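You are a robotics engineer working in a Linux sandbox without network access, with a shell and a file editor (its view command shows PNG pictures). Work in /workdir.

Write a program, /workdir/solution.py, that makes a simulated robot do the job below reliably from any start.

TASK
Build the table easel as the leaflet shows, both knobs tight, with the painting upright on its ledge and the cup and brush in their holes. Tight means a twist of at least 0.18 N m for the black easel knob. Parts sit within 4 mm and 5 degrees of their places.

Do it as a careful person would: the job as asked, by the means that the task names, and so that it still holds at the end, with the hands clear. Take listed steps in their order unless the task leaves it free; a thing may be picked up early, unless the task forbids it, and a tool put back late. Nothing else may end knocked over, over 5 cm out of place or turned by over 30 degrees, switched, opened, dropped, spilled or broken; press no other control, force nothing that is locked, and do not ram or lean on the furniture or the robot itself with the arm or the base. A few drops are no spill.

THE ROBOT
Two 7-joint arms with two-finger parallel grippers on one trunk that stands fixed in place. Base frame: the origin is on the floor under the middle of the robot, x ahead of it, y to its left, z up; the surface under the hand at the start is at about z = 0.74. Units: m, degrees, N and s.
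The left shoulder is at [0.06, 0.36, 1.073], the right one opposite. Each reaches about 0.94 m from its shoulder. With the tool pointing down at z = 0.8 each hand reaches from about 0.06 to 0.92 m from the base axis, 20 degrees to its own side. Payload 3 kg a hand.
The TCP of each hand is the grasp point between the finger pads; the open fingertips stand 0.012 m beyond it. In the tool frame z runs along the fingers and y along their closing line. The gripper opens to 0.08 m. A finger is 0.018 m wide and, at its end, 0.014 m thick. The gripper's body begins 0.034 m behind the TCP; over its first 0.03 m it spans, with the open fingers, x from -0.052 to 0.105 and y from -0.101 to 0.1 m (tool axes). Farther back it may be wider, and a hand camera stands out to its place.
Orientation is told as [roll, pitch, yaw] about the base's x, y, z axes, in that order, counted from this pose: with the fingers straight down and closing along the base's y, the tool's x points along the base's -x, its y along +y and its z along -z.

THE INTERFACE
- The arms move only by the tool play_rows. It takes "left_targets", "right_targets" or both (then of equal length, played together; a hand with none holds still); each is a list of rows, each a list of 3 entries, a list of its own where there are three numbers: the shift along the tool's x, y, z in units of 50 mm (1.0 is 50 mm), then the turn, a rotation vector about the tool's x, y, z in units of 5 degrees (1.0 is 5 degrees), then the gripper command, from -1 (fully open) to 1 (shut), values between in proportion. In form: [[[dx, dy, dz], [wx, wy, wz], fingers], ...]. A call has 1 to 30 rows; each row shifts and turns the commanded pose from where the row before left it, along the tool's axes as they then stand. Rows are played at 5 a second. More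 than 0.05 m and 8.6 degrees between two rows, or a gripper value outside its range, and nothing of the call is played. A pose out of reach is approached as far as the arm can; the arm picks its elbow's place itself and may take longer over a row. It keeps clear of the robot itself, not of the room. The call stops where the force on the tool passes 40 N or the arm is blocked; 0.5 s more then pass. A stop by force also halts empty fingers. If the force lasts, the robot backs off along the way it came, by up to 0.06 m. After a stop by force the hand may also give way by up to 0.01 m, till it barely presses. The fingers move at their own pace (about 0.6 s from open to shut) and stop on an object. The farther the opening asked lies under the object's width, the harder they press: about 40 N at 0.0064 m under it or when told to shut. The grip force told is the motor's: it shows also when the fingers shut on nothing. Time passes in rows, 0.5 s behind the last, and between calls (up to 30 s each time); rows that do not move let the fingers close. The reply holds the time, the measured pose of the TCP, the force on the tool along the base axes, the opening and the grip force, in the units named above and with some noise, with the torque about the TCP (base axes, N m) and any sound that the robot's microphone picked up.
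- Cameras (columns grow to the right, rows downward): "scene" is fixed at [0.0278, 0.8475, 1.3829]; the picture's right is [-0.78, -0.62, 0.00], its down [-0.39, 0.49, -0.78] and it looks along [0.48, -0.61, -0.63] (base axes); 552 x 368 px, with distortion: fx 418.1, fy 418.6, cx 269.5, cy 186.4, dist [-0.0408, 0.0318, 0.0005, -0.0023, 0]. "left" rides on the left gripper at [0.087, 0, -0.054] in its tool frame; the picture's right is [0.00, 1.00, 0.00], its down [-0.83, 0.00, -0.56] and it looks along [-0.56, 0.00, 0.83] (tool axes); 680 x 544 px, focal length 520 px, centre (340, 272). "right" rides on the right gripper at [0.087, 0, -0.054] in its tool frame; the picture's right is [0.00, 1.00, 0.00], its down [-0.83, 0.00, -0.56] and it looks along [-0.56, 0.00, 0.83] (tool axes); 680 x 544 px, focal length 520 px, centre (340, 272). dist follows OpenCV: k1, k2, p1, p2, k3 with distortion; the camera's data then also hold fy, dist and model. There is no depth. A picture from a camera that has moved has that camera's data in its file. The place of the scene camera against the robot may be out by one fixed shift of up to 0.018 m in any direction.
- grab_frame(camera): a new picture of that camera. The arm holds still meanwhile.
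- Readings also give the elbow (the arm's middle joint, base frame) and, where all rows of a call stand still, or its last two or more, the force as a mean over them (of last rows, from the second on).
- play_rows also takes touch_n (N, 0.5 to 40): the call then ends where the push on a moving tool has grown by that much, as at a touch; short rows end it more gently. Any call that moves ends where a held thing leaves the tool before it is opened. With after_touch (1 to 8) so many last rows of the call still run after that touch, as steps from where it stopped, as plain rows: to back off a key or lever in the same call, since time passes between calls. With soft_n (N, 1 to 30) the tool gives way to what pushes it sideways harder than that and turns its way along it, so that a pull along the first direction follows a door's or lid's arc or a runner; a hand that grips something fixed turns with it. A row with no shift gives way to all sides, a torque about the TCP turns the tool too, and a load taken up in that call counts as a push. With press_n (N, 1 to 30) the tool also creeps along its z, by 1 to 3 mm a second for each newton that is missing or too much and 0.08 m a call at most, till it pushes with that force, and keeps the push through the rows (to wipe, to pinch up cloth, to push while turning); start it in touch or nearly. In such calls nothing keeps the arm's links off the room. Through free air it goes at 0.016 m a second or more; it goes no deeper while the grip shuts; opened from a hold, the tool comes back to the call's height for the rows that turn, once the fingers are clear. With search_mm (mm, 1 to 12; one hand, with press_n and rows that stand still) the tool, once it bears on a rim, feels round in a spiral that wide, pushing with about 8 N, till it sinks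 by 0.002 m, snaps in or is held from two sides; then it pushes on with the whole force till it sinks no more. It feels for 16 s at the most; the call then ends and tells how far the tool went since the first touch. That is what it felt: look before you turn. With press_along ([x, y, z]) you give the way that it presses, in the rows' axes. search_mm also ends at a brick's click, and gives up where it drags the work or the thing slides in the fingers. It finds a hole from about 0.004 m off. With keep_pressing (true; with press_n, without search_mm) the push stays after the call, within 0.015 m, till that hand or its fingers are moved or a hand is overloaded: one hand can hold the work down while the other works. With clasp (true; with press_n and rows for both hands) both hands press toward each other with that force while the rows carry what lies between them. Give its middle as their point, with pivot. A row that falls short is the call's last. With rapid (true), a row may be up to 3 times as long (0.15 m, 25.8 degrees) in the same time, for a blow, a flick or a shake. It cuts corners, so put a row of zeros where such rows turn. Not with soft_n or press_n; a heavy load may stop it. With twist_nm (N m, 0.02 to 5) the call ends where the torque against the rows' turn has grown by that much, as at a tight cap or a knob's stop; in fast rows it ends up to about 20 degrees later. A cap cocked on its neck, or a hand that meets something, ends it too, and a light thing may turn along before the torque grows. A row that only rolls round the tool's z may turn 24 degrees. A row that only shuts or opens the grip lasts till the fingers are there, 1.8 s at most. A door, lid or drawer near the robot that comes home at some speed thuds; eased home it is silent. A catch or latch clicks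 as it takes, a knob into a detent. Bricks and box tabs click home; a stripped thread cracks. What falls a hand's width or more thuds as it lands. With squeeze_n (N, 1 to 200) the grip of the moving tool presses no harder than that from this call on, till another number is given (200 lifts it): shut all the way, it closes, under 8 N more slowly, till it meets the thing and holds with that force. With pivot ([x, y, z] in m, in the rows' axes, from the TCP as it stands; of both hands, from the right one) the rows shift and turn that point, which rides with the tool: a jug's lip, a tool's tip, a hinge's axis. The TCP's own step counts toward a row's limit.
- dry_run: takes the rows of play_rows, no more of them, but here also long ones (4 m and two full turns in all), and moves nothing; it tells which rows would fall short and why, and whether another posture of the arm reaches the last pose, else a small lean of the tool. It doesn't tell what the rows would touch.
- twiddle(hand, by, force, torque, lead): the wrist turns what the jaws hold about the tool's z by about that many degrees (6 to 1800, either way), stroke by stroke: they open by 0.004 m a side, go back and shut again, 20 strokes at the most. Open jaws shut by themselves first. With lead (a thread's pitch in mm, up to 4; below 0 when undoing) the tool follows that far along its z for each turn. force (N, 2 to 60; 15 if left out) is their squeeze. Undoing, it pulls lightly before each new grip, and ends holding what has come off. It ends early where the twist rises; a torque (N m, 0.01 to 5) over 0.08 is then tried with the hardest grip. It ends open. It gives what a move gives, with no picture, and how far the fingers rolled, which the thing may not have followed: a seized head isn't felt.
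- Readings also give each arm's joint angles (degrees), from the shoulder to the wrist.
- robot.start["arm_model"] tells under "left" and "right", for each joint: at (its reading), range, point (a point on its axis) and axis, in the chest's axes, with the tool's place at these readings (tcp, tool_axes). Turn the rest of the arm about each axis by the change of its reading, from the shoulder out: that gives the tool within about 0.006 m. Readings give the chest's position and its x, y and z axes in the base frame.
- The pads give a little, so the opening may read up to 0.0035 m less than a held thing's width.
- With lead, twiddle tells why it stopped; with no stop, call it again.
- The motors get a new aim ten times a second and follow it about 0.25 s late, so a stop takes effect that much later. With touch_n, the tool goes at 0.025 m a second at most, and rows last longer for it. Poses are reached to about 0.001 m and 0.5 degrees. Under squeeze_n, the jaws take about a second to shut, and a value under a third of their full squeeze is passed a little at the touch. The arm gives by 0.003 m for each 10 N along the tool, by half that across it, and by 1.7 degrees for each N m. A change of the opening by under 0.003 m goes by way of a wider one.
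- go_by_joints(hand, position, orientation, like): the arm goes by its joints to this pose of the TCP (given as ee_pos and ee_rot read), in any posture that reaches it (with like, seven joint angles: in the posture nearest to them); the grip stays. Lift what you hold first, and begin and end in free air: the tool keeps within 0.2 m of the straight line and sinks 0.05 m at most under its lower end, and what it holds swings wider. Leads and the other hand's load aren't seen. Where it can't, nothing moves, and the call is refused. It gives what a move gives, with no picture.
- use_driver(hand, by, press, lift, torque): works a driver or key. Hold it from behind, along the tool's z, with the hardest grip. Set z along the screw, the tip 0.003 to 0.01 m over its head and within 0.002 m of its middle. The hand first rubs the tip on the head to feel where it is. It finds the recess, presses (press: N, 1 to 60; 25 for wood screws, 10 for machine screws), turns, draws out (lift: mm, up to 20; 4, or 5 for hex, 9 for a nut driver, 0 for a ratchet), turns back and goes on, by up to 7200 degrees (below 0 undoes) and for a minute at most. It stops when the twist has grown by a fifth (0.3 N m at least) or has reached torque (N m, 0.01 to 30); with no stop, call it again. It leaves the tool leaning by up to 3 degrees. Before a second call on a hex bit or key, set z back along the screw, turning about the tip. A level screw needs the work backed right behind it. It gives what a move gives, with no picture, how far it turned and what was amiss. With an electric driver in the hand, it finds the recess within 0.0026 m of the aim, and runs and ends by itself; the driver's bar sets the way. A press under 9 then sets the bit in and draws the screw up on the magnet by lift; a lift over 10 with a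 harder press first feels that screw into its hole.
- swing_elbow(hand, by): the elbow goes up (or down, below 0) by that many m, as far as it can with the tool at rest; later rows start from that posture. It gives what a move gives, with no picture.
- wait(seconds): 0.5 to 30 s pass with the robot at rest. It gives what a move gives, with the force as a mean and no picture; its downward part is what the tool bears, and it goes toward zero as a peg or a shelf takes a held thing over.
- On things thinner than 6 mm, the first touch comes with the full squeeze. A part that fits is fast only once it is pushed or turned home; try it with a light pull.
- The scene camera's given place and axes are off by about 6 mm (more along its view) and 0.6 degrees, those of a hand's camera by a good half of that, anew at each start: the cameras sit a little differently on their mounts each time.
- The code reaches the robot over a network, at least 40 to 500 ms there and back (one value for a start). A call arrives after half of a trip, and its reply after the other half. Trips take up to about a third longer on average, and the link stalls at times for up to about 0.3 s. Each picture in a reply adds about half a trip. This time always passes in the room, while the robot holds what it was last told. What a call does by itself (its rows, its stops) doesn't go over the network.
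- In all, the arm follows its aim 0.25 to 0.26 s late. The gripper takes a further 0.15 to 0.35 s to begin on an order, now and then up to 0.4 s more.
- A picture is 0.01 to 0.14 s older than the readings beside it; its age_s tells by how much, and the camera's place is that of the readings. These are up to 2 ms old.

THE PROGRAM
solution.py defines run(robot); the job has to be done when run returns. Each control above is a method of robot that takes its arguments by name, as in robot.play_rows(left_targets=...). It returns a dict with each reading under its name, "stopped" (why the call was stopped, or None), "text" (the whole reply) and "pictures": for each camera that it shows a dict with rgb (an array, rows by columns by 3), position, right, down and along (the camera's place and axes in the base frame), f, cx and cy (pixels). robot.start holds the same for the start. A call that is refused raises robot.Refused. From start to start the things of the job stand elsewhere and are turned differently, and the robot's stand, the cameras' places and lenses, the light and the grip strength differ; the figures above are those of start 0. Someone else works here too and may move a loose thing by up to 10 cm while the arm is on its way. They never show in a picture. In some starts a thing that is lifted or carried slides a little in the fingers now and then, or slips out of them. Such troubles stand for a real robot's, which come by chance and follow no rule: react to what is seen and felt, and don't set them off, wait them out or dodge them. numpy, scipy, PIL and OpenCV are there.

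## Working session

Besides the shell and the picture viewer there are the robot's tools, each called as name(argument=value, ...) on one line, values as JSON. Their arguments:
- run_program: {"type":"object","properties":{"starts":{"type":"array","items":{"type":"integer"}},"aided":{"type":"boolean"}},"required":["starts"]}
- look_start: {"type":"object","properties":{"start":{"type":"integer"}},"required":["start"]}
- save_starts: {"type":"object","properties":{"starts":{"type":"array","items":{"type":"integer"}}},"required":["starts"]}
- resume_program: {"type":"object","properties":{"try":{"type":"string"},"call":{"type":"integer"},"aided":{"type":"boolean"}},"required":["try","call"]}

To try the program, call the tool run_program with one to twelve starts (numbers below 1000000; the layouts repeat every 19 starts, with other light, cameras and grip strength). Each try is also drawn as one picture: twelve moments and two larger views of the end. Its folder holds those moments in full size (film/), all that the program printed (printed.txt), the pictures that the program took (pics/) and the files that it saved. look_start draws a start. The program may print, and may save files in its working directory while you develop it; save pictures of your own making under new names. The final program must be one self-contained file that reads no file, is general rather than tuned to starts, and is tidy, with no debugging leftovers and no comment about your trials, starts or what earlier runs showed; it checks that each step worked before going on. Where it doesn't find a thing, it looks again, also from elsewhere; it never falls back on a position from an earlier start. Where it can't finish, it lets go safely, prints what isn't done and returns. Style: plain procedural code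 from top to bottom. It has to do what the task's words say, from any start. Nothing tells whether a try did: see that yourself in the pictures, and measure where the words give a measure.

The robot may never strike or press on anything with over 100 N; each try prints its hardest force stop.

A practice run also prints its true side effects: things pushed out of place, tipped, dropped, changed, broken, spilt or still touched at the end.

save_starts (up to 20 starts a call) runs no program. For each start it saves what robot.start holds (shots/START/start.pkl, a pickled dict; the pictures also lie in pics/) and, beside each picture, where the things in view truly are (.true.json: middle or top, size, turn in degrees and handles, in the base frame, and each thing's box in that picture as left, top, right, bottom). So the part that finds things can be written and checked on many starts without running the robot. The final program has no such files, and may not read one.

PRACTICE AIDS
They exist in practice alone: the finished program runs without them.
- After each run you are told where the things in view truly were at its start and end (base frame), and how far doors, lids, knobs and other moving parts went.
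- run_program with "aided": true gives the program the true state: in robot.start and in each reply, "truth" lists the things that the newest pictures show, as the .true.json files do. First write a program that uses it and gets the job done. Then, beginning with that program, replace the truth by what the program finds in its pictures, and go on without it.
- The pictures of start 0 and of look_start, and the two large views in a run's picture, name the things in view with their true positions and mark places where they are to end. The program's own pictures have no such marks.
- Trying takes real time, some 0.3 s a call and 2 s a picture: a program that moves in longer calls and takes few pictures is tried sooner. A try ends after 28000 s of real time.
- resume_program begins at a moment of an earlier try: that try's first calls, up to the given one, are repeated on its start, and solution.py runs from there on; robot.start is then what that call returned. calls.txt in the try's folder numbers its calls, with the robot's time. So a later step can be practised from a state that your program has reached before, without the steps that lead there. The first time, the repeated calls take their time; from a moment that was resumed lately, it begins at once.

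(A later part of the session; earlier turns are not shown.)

run_program(starts=[0,1,2,3,5,7,8,10,13,15,16,17], aided=true)

```text
start 0: the program ran to its end; ended at 326 s after 221 calls; force stops 0; side effects: none; picture: runs/041_start0/film.png
truly, at the start (base frame, m): easel base middle [0.592, 0.234, 0.753], turned -89.0 degrees; easel upright middle [0.518, 0.648, 0.762], turned -1.0 degrees; easel brace middle [0.555, -0.13, 0.77], turned -90.0 degrees; red ledge peg middle [0.474, 0.026, 0.753], turned 0.0 degrees; easel upright middle [0.515, 0.596, 0.762], turned -1.0 degrees; easel brace middle [0.555, -0.175, 0.77], turned -90.0 degrees; red ledge peg middle [0.474, -0.056, 0.753], turned -180.0 degrees; easel ledge middle [0.607, 0.501, 0.768], turned -178.0 degrees; easel slat middle [0.53, -0.015, 0.765], turned -90.0 degrees; easel slat middle [0.575, -0.015, 0.765], turned -90.0 degrees; easel slat middle [0.62, -0.015, 0.765], turned -90.0 degrees; easel top rail middle [0.503, 0.428, 0.758], turned -3.0 degrees; flower painting middle [0.67, -0.015, 0.821], turned -90.0 degrees; teal dipper middle [0.466, -0.174, 0.763], turned -108.0 degrees; purple brush middle [0.66, -0.16, 0.823], turned -90.0 degrees; black easel knob middle [0.344, -0.06, 0.747], turned 90.0 degrees
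truly, at the end (base frame, m): easel base middle [0.579, 0.236, 0.753], turned -89.0 degrees; easel upright middle [0.518, 0.648, 0.762], turned -6.0 degrees; easel brace middle [0.555, -0.13, 0.77], turned -90.0 degrees; red ledge peg middle [0.474, 0.026, 0.753], turned 0.0 degrees; easel upright middle [0.758, 0.591, 0.75], turned 120.0 degrees; easel brace middle [0.555, -0.175, 0.77], turned -90.0 degrees; red ledge peg middle [0.474, -0.056, 0.753], turned -180.0 degrees; easel ledge middle [0.607, 0.501, 0.768], turned -178.0 degrees; easel slat middle [0.53, -0.015, 0.765], turned -90.0 degrees; easel slat middle [0.575, -0.015, 0.765], turned -90.0 degrees; easel slat middle [0.62, -0.015, 0.765], turned -90.0 degrees; easel top rail middle [0.503, 0.428, 0.758], turned -3.0 degrees; flower painting middle [0.67, -0.015, 0.821], turned -90.0 degrees; teal dipper middle [0.466, -0.174, 0.763], turned -108.0 degrees; purple brush middle [0.66, -0.16, 0.823], turned -90.0 degrees; black easel knob middle [0.344, -0.06, 0.747], turned 90.0 degrees
Not done: upright left, upright right, brace left, brace right, peg left, peg right, ledge placed, slat low, slat middle, slat high, rail placed, knob left, knob right, painting placed, brush placed, cup placed

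start 1: the program ran to its end; ended at 567 s after 362 calls; force stops 0; side effects: none; picture: runs/041_start1/film.png
truly, at the start (base frame, m): easel base middle [0.559, 0.178, 0.753], turned 1.0 degrees; easel upright middle [0.624, 0.606, 0.762], turned 10.0 degrees; easel brace middle [0.655, -0.18, 0.77], turned -90.0 degrees; red ledge peg middle [0.574, -0.024, 0.753], turned 0.0 degrees; easel upright middle [0.622, 0.554, 0.762], turned 10.0 degrees; easel brace middle [0.655, -0.225, 0.77], turned -90.0 degrees; red ledge peg middle [0.574, -0.106, 0.753], turned -180.0 degrees; easel ledge middle [0.615, 0.477, 0.769], turned 178.0 degrees; easel slat middle [0.63, -0.065, 0.765], turned -90.0 degrees; easel slat middle [0.675, -0.065, 0.765], turned -90.0 degrees; easel slat middle [0.72, -0.065, 0.765], turned -90.0 degrees; easel top rail middle [0.634, 0.337, 0.751], turned -2.0 degrees; flower painting middle [0.77, -0.065, 0.821], turned -90.0 degrees; teal dipper middle [0.5, -0.169, 0.763], turned 71.0 degrees; purple brush middle [0.76, -0.21, 0.823], turned -90.0 degrees; black easel knob middle [0.581, -0.242, 0.753], turned 22.0 degrees
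truly, at the end (base frame, m): easel base middle [0.559, 0.178, 0.753], turned 1.0 degrees; easel upright middle [0.518, 0.589, 0.76], turned -31.0 degrees; easel brace middle [0.655, -0.18, 0.77], turned -90.0 degrees; red ledge peg middle [0.574, -0.024, 0.753], turned 0.0 degrees; easel upright middle [0.644, 0.201, 0.854], turned -179.0 degrees; easel brace middle [0.655, -0.225, 0.77], turned -90.0 degrees; red ledge peg middle [0.574, -0.106, 0.753], turned -180.0 degrees; easel ledge middle [0.615, 0.477, 0.769], turned 178.0 degrees; easel slat middle [0.63, -0.065, 0.765], turned -90.0 degrees; easel slat middle [0.675, -0.065, 0.765], turned -90.0 degrees; easel slat middle [0.72, -0.065, 0.765], turned -90.0 degrees; easel top rail middle [0.634, 0.337, 0.751], turned -2.0 degrees; flower painting middle [0.77, -0.065, 0.821], turned -90.0 degrees; teal dipper middle [0.5, -0.169, 0.763], turned 71.0 degrees; purple brush middle [0.76, -0.21, 0.823], turned -90.0 degrees; black easel knob middle [0.581, -0.242, 0.753], turned 22.0 degrees
Not done: upright left, brace left, brace right, peg left, peg right, ledge placed, slat low, slat middle, slat high, rail placed, knob left, knob right, painting placed, brush placed, cup placed

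start 2: the program ran to its end; ended at 966 s after 542 calls; force stops 0; side effects: none; picture: runs/041_start2/film.png
truly, at the start (base frame, m): easel base middle [0.452, 0.136, 0.753], turned -5.0 degrees; easel upright middle [0.428, 0.552, 0.762], turned 9.0 degrees; easel brace middle [0.455, -0.23, 0.77], turned -90.0 degrees; red ledge peg middle [0.374, -0.074, 0.753], turned 0.0 degrees; easel upright middle [0.428, 0.5, 0.762], turned 9.0 degrees; easel brace middle [0.455, -0.275, 0.77], turned -90.0 degrees; red ledge peg middle [0.374, -0.156, 0.753], turned -180.0 degrees; easel ledge middle [0.425, 0.423, 0.769], turned -180.0 degrees; easel slat middle [0.43, -0.115, 0.765], turned -90.0 degrees; easel slat middle [0.475, -0.115, 0.765], turned -90.0 degrees; easel slat middle [0.52, -0.115, 0.765], turned -90.0 degrees; easel top rail middle [0.343, 0.335, 0.757], turned 167.0 degrees; flower painting middle [0.57, -0.115, 0.821], turned -90.0 degrees; teal dipper middle [0.596, -0.335, 0.757], turned -106.0 degrees; purple brush middle [0.56, -0.26, 0.823], turned -90.0 degrees; black easel knob middle [0.487, -0.003, 0.75], turned 11.0 degrees
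truly, at the end (base frame, m): easel base middle [0.452, 0.136, 0.753], turned -5.0 degrees; easel upright middle [0.538, 0.15, 0.854], turned 175.0 degrees; easel brace middle [0.373, 0.201, 0.776], turned -5.0 degrees; red ledge peg middle [0.353, 0.167, 0.801], turned 89.0 degrees; easel upright middle [0.37, 0.166, 0.854], turned -5.0 degrees; easel brace middle [0.542, 0.185, 0.776], turned -6.0 degrees; red ledge peg middle [0.376, -0.155, 0.753], turned 180.0 degrees; easel ledge middle [0.425, 0.423, 0.769], turned -180.0 degrees; easel slat middle [0.432, -0.114, 0.765], turned -90.0 degrees; easel slat middle [0.477, -0.114, 0.765], turned -90.0 degrees; easel slat middle [0.522, -0.115, 0.765], turned -90.0 degrees; easel top rail middle [0.343, 0.335, 0.757], turned 167.0 degrees; flower painting middle [0.572, -0.115, 0.821], turned -91.0 degrees; teal dipper middle [0.596, -0.335, 0.757], turned -106.0 degrees; purple brush middle [0.561, -0.26, 0.823], turned -90.0 degrees; black easel knob middle [0.293, 0.132, 0.747], turned -156.0 degrees
Stopped: there is no clear way back for the right hand
Not done: peg left, peg right, ledge placed, slat low, slat middle, slat high, rail placed, knob left, knob right, painting placed, brush placed, cup placed

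start 3: the program ran to its end; ended at 394 s after 176 calls; force stops 0; side effects: none; picture: runs/041_start3/film.png
truly, at the start (base frame, m): easel base middle [0.548, 0.237, 0.753], turned -84.0 degrees; easel upright middle [0.449, 0.657, 0.762], turned 30.0 degrees; easel brace middle [0.513, -0.132, 0.77], turned -88.0 degrees; red ledge peg middle [0.426, 0.02, 0.753], turned 2.0 degrees; easel upright middle [0.451, 0.605, 0.762], turned 30.0 degrees; easel brace middle [0.515, -0.177, 0.77], turned -88.0 degrees; red ledge peg middle [0.429, -0.062, 0.753], turned -178.0 degrees; easel ledge middle [0.425, 0.754, 0.762], turned 164.0 degrees; easel slat middle [0.483, -0.018, 0.765], turned -88.0 degrees; easel slat middle [0.528, -0.017, 0.765], turned -88.0 degrees; easel slat middle [0.573, -0.015, 0.765], turned -88.0 degrees; easel top rail middle [0.452, 0.437, 0.758], turned 2.0 degrees; flower painting middle [0.623, -0.013, 0.821], turned -88.0 degrees; teal dipper middle [0.45, -0.141, 0.763], turned 132.0 degrees; purple brush middle [0.619, -0.158, 0.823], turned -88.0 degrees; black easel knob middle [0.392, 0.214, 0.747], turned -18.0 degrees
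truly, at the end (base frame, m): easel base middle [0.567, 0.268, 0.753], turned -84.0 degrees; easel upright middle [0.448, 0.659, 0.762], turned 55.0 degrees; easel brace middle [0.513, -0.132, 0.77], turned -88.0 degrees; red ledge peg middle [0.426, 0.02, 0.753], turned 2.0 degrees; easel upright middle [0.461, 0.511, 0.762], turned 70.0 degrees; easel brace middle [0.515, -0.177, 0.77], turned -88.0 degrees; red ledge peg middle [0.429, -0.062, 0.753], turned -178.0 degrees; easel ledge middle [0.425, 0.754, 0.762], turned 164.0 degrees; easel slat middle [0.483, -0.018, 0.765], turned -88.0 degrees; easel slat middle [0.528, -0.017, 0.765], turned -88.0 degrees; easel slat middle [0.573, -0.015, 0.765], turned -88.0 degrees; easel top rail middle [0.452, 0.437, 0.758], turned 2.0 degrees; flower painting middle [0.623, -0.013, 0.821], turned -88.0 degrees; teal dipper middle [0.45, -0.141, 0.763], turned 132.0 degrees; purple brush middle [0.619, -0.158, 0.823], turned -88.0 degrees; black easel knob middle [0.341, 0.151, 0.747], turned 12.0 degrees
Not done: upright left, upright right, brace left, brace right, peg left, peg right, ledge placed, slat low, slat middle, slat high, rail placed, knob left, knob right, painting placed, brush placed, cup placed

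start 5: the program ran to its end; ended at 2344 s after 1248 calls; force stops 0; side effects: none; picture: runs/041_start5/film.png
truly, at the start (base frame, m): easel base middle [0.533, 0.145, 0.753], turned 25.0 degrees; easel upright middle [0.535, 0.558, 0.762], turned 12.0 degrees; easel brace middle [0.555, -0.23, 0.77], turned -90.0 degrees; red ledge peg middle [0.474, -0.074, 0.753], turned 0.0 degrees; easel upright middle [0.539, 0.506, 0.762], turned 12.0 degrees; easel brace middle [0.555, -0.275, 0.77], turned -90.0 degrees; red ledge peg middle [0.474, -0.156, 0.753], turned -180.0 degrees; easel ledge middle [0.542, 0.428, 0.769], turned -175.0 degrees; easel slat middle [0.53, -0.115, 0.765], turned -90.0 degrees; easel slat middle [0.575, -0.115, 0.765], turned -90.0 degrees; easel slat middle [0.62, -0.115, 0.765], turned -90.0 degrees; easel top rail middle [0.6, 0.347, 0.758], turned 3.0 degrees; flower painting middle [0.67, -0.115, 0.821], turned -90.0 degrees; teal dipper middle [0.736, -0.142, 0.757], turned -88.0 degrees; purple brush middle [0.66, -0.26, 0.823], turned -90.0 degrees; black easel knob middle [0.65, -0.401, 0.747], turned -24.0 degrees
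truly, at the end (base frame, m): easel base middle [0.533, 0.145, 0.753], turned 25.0 degrees; easel upright middle [0.601, 0.201, 0.854], turned -155.0 degrees; easel brace middle [0.431, 0.162, 0.776], turned 25.0 degrees; easel upright middle [0.447, 0.129, 0.855], turned 24.0 degrees; easel brace middle [0.586, 0.233, 0.776], turned 25.0 degrees; red ledge peg middle [0.617, 0.209, 0.801], turned 137.0 degrees; easel ledge middle [0.53, 0.154, 0.824], turned 25.0 degrees; easel slat middle [0.525, 0.165, 0.841], turned 25.0 degrees; easel slat middle [0.525, 0.165, 0.88], turned -155.0 degrees; easel slat middle [0.524, 0.164, 0.919], turned -155.0 degrees; easel top rail middle [0.524, 0.166, 0.95], turned 25.0 degrees; flower painting middle [0.673, -0.115, 0.821], turned -90.0 degrees; teal dipper middle [0.736, -0.142, 0.757], turned -88.0 degrees; purple brush middle [0.663, -0.261, 0.823], turned -90.0 degrees; black easel knob middle [0.445, 0.128, 0.963], turned 93.0 degrees; black easel knob middle [0.621, 0.51, 0.753], turned 30.0 degrees
Not done: knob right, painting placed, brush placed, cup placed

start 7: the program ran to its end; ended at 503 s after 319 calls; force stops 0; side effects: none; picture: runs/041_start7/film.png
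truly, at the start (base frame, m): easel base middle [0.656, 0.13, 0.753], turned -84.0 degrees; easel upright middle [0.546, 0.548, 0.762], turned 11.0 degrees; easel brace middle [0.605, -0.23, 0.77], turned -90.0 degrees; red ledge peg middle [0.524, -0.074, 0.753], turned 0.0 degrees; easel upright middle [0.548, 0.496, 0.762], turned 11.0 degrees; easel brace middle [0.605, -0.275, 0.77], turned -90.0 degrees; red ledge peg middle [0.524, -0.156, 0.753], turned -180.0 degrees; easel ledge middle [0.583, 0.424, 0.769], turned 8.0 degrees; easel slat middle [0.58, -0.115, 0.765], turned -90.0 degrees; easel slat middle [0.625, -0.115, 0.765], turned -90.0 degrees; easel slat middle [0.67, -0.115, 0.765], turned -90.0 degrees; easel top rail middle [0.551, 0.328, 0.758], turned 2.0 degrees; flower painting middle [0.72, -0.115, 0.821], turned -90.0 degrees; teal dipper middle [0.869, -0.157, 0.757], turned -45.0 degrees; purple brush middle [0.71, -0.26, 0.823], turned -90.0 degrees; black easel knob middle [0.717, -0.21, 0.753], turned 165.0 degrees
truly, at the end (base frame, m): easel base middle [0.611, 0.147, 0.753], turned -84.0 degrees; easel upright middle [0.718, 0.611, 0.75], turned 120.0 degrees; easel brace middle [0.605, -0.23, 0.77], turned -90.0 degrees; red ledge peg middle [0.524, -0.074, 0.753], turned 0.0 degrees; easel upright middle [0.548, 0.496, 0.762], turned -2.0 degrees; easel brace middle [0.605, -0.275, 0.77], turned -90.0 degrees; red ledge peg middle [0.524, -0.156, 0.753], turned -180.0 degrees; easel ledge middle [0.583, 0.424, 0.769], turned 8.0 degrees; easel slat middle [0.58, -0.115, 0.765], turned -90.0 degrees; easel slat middle [0.625, -0.115, 0.765], turned -90.0 degrees; easel slat middle [0.67, -0.115, 0.765], turned -90.0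 degrees; easel top rail middle [0.551, 0.328, 0.758], turned 2.0 degrees; flower painting middle [0.72, -0.115, 0.821], turned -90.0 degrees; teal dipper middle [0.869, -0.157, 0.757], turned -45.0 degrees; purple brush middle [0.71, -0.26, 0.823], turned -90.0 degrees; black easel knob middle [0.717, -0.21, 0.753], turned 165.0 degrees
Not done: upright left, upright right, brace left, brace right, peg left, peg right, ledge placed, slat low, slat middle, slat high, rail placed, knob left, knob right, painting placed, brush placed, cup placed

start 8: the program ran to its end; ended at 937 s after 586 calls; force stops 0; side effects: none; picture: runs/041_start8/film.png
truly, at the start (base frame, m): easel base middle [0.489, 0.207, 0.753], turned 5.0 degrees; easel upright middle [0.526, 0.648, 0.762], turned 5.0 degrees; easel brace middle [0.555, -0.13, 0.77], turned -90.0 degrees; red ledge peg middle [0.474, 0.026, 0.753], turned 0.0 degrees; easel upright middle [0.524, 0.596, 0.762], turned 5.0 degrees; easel brace middle [0.555, -0.175, 0.77], turned -90.0 degrees; red ledge peg middle [0.474, -0.056, 0.753], turned -180.0 degrees; easel ledge middle [0.447, 0.512, 0.769], turned 168.0 degrees; easel slat middle [0.53, -0.015, 0.765], turned -90.0 degrees; easel slat middle [0.575, -0.015, 0.765], turned -90.0 degrees; easel slat middle [0.62, -0.015, 0.765], turned -90.0 degrees; easel top rail middle [0.512, 0.428, 0.758], turned -3.0 degrees; flower painting middle [0.67, -0.015, 0.821], turned -90.0 degrees; teal dipper middle [0.537, -0.261, 0.757], turned 37.0 degrees; purple brush middle [0.66, -0.16, 0.823], turned -90.0 degrees; black easel knob middle [0.418, -0.216, 0.75], turned -127.0 degrees
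truly, at the end (base frame, m): easel base middle [0.489, 0.207, 0.753], turned 5.0 degrees; easel upright middle [0.572, 0.237, 0.854], turned -175.0 degrees; easel brace middle [0.555, -0.13, 0.77], turned -90.0 degrees; easel upright middle [0.402, 0.221, 0.854], turned 5.0 degrees; easel brace middle [0.521, 0.613, 0.769], turned 0.0 degrees; red ledge peg middle [0.474, -0.056, 0.753], turned -180.0 degrees; easel ledge middle [0.447, 0.512, 0.769], turned 168.0 degrees; easel slat middle [0.53, -0.015, 0.765], turned -90.0 degrees; easel slat middle [0.575, -0.015, 0.765], turned -90.0 degrees; easel slat middle [0.62, -0.015, 0.765], turned -90.0 degrees; easel top rail middle [0.512, 0.428, 0.758], turned -3.0 degrees; flower painting middle [0.67, -0.015, 0.821], turned -90.0 degrees; teal dipper middle [0.537, -0.261, 0.757], turned 37.0 degrees; purple brush middle [0.66, -0.16, 0.823], turned -90.0 degrees; black easel knob middle [0.418, -0.216, 0.75], turned -126.0 degrees
Not done: brace left, brace right, peg left, peg right, ledge placed, slat low, slat middle, slat high, rail placed, knob left, knob right, painting placed, brush placed, cup placed

start 10: the program ran to its end; ended at 844 s after 553 calls; force stops 0; side effects: none; picture: runs/041_start10/film.png
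truly, at the start (base frame, m): easel base middle [0.389, 0.031, 0.753], turned -85.0 degrees; easel upright middle [0.488, 0.454, 0.762], turned 29.0 degrees; easel brace middle [0.505, -0.33, 0.77], turned -90.0 degrees; red ledge peg middle [0.424, -0.174, 0.753], turned 0.0 degrees; easel upright middle [0.498, 0.403, 0.762], turned 29.0 degrees; easel brace middle [0.505, -0.375, 0.77], turned -90.0 degrees; red ledge peg middle [0.424, -0.256, 0.753], turned -180.0 degrees; easel ledge middle [0.51, 0.326, 0.769], turned -169.0 degrees; easel slat middle [0.48, -0.215, 0.765], turned -90.0 degrees; easel slat middle [0.525, -0.215, 0.765], turned -90.0 degrees; easel slat middle [0.57, -0.215, 0.765], turned -90.0 degrees; easel top rail middle [0.612, 0.042, 0.746], turned -62.0 degrees; flower painting middle [0.62, -0.215, 0.821], turned -90.0 degrees; teal dipper middle [0.707, -0.34, 0.757], turned 94.0 degrees; purple brush middle [0.61, -0.36, 0.823], turned -90.0 degrees; black easel knob middle [0.407, -0.503, 0.747], turned -77.0 degrees
truly, at the end (base frame, m): easel base middle [0.388, 0.031, 0.753], turned -86.0 degrees; easel upright middle [0.404, 0.117, 0.854], turned -86.0 degrees; easel brace middle [0.678, -0.087, 0.763], turned 89.0 degrees; red ledge peg middle [0.461, -0.162, 0.753], turned 175.0 degrees; easel upright middle [0.417, -0.052, 0.854], turned 94.0 degrees; easel brace middle [0.438, 0.12, 0.776], turned -86.0 degrees; easel ledge middle [0.51, 0.326, 0.769], turned -169.0 degrees; easel slat middle [0.604, -0.217, 0.765], turned -96.0 degrees; easel top rail middle [0.612, 0.042, 0.746], turned -62.0 degrees; flower painting middle [0.658, -0.222, 0.821], turned -96.0 degrees; teal dipper middle [0.707, -0.34, 0.757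], turned 94.0 degrees; purple brush middle [0.634, -0.363, 0.823], turned -96.0 degrees; black easel knob middle [0.407, -0.503, 0.747], turned -77.0 degrees; black easel knob middle [0.299, -0.233, 0.747], turned 67.0 degrees
Not done: brace right, peg left, peg right, ledge placed, slat low, slat middle, slat high, rail placed, knob left, knob right, painting placed, brush placed, cup placed

start 13: the program ran to its end; ended at 998 s after 536 calls; force stops 0; side effects: none; picture: runs/041_start13/film.png
truly, at the start (base frame, m): easel base middle [0.639, 0.198, 0.753], turned 173.0 degrees; easel upright middle [0.618, 0.603, 0.762], turned 3.0 degrees; easel brace middle [0.605, -0.18, 0.77], turned -90.0 degrees; red ledge peg middle [0.524, -0.024, 0.753], turned 0.0 degrees; easel upright middle [0.616, 0.551, 0.762], turned 3.0 degrees; easel brace middle [0.605, -0.225, 0.77], turned -90.0 degrees; red ledge peg middle [0.524, -0.106, 0.753], turned -180.0 degrees; easel ledge middle [0.576, 0.465, 0.769], turned -179.0 degrees; easel slat middle [0.58, -0.065, 0.765], turned -90.0 degrees; easel slat middle [0.625, -0.065, 0.765], turned -90.0 degrees; easel slat middle [0.67, -0.065, 0.765], turned -90.0 degrees; easel top rail middle [0.606, 0.383, 0.758], turned -2.0 degrees; flower painting middle [0.72, -0.065, 0.821], turned -90.0 degrees; teal dipper middle [0.509, -0.328, 0.757], turned 111.0 degrees; purple brush middle [0.71, -0.21, 0.823], turned -90.0 degrees; black easel knob middle [0.448, 0.306, 0.747], turned 56.0 degrees
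truly, at the end (base frame, m): easel base middle [0.641, 0.216, 0.753], turned 174.0 degrees; easel upright middle [0.723, 0.185, 0.854], turned 173.0 degrees; easel brace middle [0.459, -0.01, 0.769], turned -60.0 degrees; red ledge peg middle [0.524, -0.024, 0.753], turned 0.0 degrees; easel upright middle [0.554, 0.203, 0.854], turned -7.0 degrees; easel brace middle [0.605, -0.225, 0.77], turned -90.0 degrees; red ledge peg middle [0.524, -0.106, 0.753], turned -180.0 degrees; easel ledge middle [0.576, 0.465, 0.769], turned -179.0 degrees; easel slat middle [0.58, -0.065, 0.765], turned -90.0 degrees; easel slat middle [0.625, -0.065, 0.765], turned -90.0 degrees; easel slat middle [0.67, -0.065, 0.765], turned -90.0 degrees; easel top rail middle [0.606, 0.383, 0.758], turned -2.0 degrees; flower painting middle [0.72, -0.065, 0.821], turned -90.0 degrees; teal dipper middle [0.509, -0.328, 0.757], turned 111.0 degrees; purple brush middle [0.71, -0.21, 0.823], turned -90.0 degrees; black easel knob middle [0.448, 0.306, 0.747], turned 56.0 degrees
Not done: brace left, brace right, peg left, peg right, ledge placed, slat low, slat middle, slat high, rail placed, knob left, knob right, painting placed, brush placed, cup placed

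start 15: the program ran to its end; ended at 357 s after 161 calls; force stops 0; side effects: none; picture: runs/041_start15/film.png
truly, at the start (base frame, m): easel base middle [0.642, 0.14, 0.753], turned -104.0 degrees; easel upright middle [0.578, 0.552, 0.762], turned 10.0 degrees; easel brace middle [0.605, -0.23, 0.77], turned -90.0 degrees; red ledge peg middle [0.524, -0.074, 0.753], turned 0.0 degrees; easel upright middle [0.578, 0.5, 0.762], turned 10.0 degrees; easel brace middle [0.605, -0.275, 0.77], turned -90.0 degrees; red ledge peg middle [0.524, -0.156, 0.753], turned -180.0 degrees; easel ledge middle [0.532, 0.417, 0.769], turned -13.0 degrees; easel slat middle [0.58, -0.115, 0.765], turned -90.0 degrees; easel slat middle [0.625, -0.115, 0.765], turned -90.0 degrees; easel slat middle [0.67, -0.115, 0.765], turned -90.0 degrees; easel top rail middle [0.575, 0.332, 0.758], turned 0.0 degrees; flower painting middle [0.72, -0.115, 0.821], turned -90.0 degrees; teal dipper middle [0.454, -0.085, 0.763], turned -123.0 degrees; purple brush middle [0.71, -0.26, 0.823], turned -90.0 degrees; black easel knob middle [0.592, -0.357, 0.747], turned -114.0 degrees
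truly, at the end (base frame, m): easel upright middle [0.578, 0.553, 0.762], turned 11.0 degrees; easel upright middle [0.4, 0.312, 0.848], turned 0.0 degrees; easel ledge middle [0.532, 0.417, 0.769], turned -13.0 degrees; easel top rail middle [0.575, 0.332, 0.758], turned 0.0 degrees; purple brush middle [0.71, -0.26, 0.823], turned -90.0 degrees; black easel knob middle [0.592, -0.357, 0.747], turned -114.0 degrees; black easel knob middle [0.782, -0.351, 0.747], turned -37.0 degrees
Not done: upright left, upright right, brace left, brace right, peg left, peg right, ledge placed, slat low, slat middle, slat high, rail placed, knob left, knob right, painting placed, brush placed, cup placed

start 16: the program ran to its end; ended at 1466 s after 959 calls; force stops 0; side effects: none; picture: runs/041_start16/film.png
truly, at the start (base frame, m): easel base middle [0.535, 0.18, 0.753], turned 2.0 degrees; easel upright middle [0.468, 0.595, 0.762], turned 21.0 degrees; easel brace middle [0.516, -0.182, 0.77], turned -85.0 degrees; red ledge peg middle [0.422, -0.034, 0.753], turned 5.0 degrees; easel upright middle [0.479, 0.544, 0.762], turned 21.0 degrees; easel brace middle [0.52, -0.227, 0.77], turned -85.0 degrees; red ledge peg middle [0.429, -0.115, 0.753], turned -175.0 degrees; easel ledge middle [0.494, 0.468, 0.769], turned -167.0 degrees; easel slat middle [0.481, -0.07, 0.765], turned -85.0 degrees; easel slat middle [0.526, -0.066, 0.765], turned -85.0 degrees; easel slat middle [0.571, -0.062, 0.765], turned -85.0 degrees; easel top rail middle [0.514, 0.38, 0.758], turned 13.0 degrees; flower painting middle [0.62, -0.058, 0.821], turned -85.0 degrees; teal dipper middle [0.618, -0.153, 0.763], turned 10.0 degrees; purple brush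 middle [0.623, -0.203, 0.823], turned -85.0 degrees; black easel knob middle [0.391, -0.151, 0.753], turned 109.0 degrees
truly, at the end (base frame, m): easel base middle [0.535, 0.18, 0.753], turned 2.0 degrees; easel upright middle [0.619, 0.205, 0.855], turned -178.0 degrees; easel brace middle [0.618, 0.24, 0.776], turned 1.0 degrees; red ledge peg middle [0.437, 0.199, 0.801], turned 93.0 degrees; easel upright middle [0.449, 0.199, 0.854], turned 2.0 degrees; easel brace middle [0.449, 0.234, 0.776], turned 2.0 degrees; red ledge peg middle [0.631, 0.206, 0.801], turned 106.0 degrees; easel ledge middle [0.536, 0.19, 0.824], turned 2.0 degrees; easel slat middle [0.535, 0.202, 0.842], turned 2.0 degrees; easel slat middle [0.377, 0.064, 0.743], turned -1.0 degrees; easel slat middle [0.535, 0.202, 0.881], turned -178.0 degrees; easel top rail middle [0.514, 0.38, 0.758], turned 13.0 degrees; flower painting middle [0.621, -0.058, 0.821], turned -85.0 degrees; purple brush middle [0.623, -0.203, 0.823], turned -85.0 degrees; black easel knob middle [0.391, -0.151, 0.753], turned 109.0 degrees; black easel knob middle [0.319, 0.179, 0.747], turned -131.0 degrees
Not done: slat middle, slat high, rail placed, knob left, knob right, painting placed, brush placed, cup placed

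start 17: the program ran to its end; ended at 811 s after 464 calls; force stops 0; side effects: none; picture: runs/041_start17/film.png
truly, at the start (base frame, m): easel base middle [0.531, 0.146, 0.753], turned -18.0 degrees; easel upright middle [0.512, 0.554, 0.762], turned 7.0 degrees; easel brace middle [0.555, -0.23, 0.77], turned -90.0 degrees; red ledge peg middle [0.474, -0.074, 0.753], turned 0.0 degrees; easel upright middle [0.51, 0.503, 0.762], turned 7.0 degrees; easel brace middle [0.555, -0.275, 0.77], turned -90.0 degrees; red ledge peg middle [0.474, -0.156, 0.753], turned -180.0 degrees; easel ledge middle [0.504, 0.425, 0.769], turned 178.0 degrees; easel slat middle [0.53, -0.115, 0.765], turned -90.0 degrees; easel slat middle [0.575, -0.115, 0.765], turned -90.0 degrees; easel slat middle [0.62, -0.115, 0.765], turned -90.0 degrees; easel top rail middle [0.427, 0.342, 0.758], turned 6.0 degrees; flower painting middle [0.67, -0.115, 0.821], turned -90.0 degrees; teal dipper middle [0.46, -0.256, 0.763], turned 178.0 degrees; purple brush middle [0.66, -0.26, 0.823], turned -90.0 degrees; black easel knob middle [0.402, -0.109, 0.753], turned 73.0 degrees
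truly, at the end (base frame, m): easel brace middle [0.416, -0.048, 0.769], turned -61.0 degrees; red ledge peg middle [0.474, -0.074, 0.753], turned 0.0 degrees; easel top rail middle [0.427, 0.342, 0.758], turned 6.0 degrees; teal dipper middle [0.46, -0.256, 0.763], turned 178.0 degrees; black easel knob middle [0.402, -0.109, 0.753], turned 73.0 degrees
Not done: brace left, brace right, peg left, peg right, ledge placed, slat low, slat middle, slat high, rail placed, knob left, knob right, painting placed, brush placed, cup placed
```

```bash
cd /workdir; ls runs | tail -20; wc -l src/*.py
```

```text
040_start13
040_start15
040_start16
040_start17
040_start3
040_start6
040_start7
040_start9
041_start0
041_start1
041_start10
041_start13
041_start15
041_start16
041_start17
041_start2
041_start3
041_start5
041_start7
041_start8
   164 src/10_geometry.py
    78 src/15_hand.py
    74 src/20_kit.py
   186 src/30_fit.py
    66 src/32_colour.py
   104 src/35_room.py
   223 src/40_motion.py
   144 src/50_find.py
   307 src/60_plan.py
   208 src/70_see.py
   287 src/80_work.py
   163 src/90_run.py
  2004 total
```

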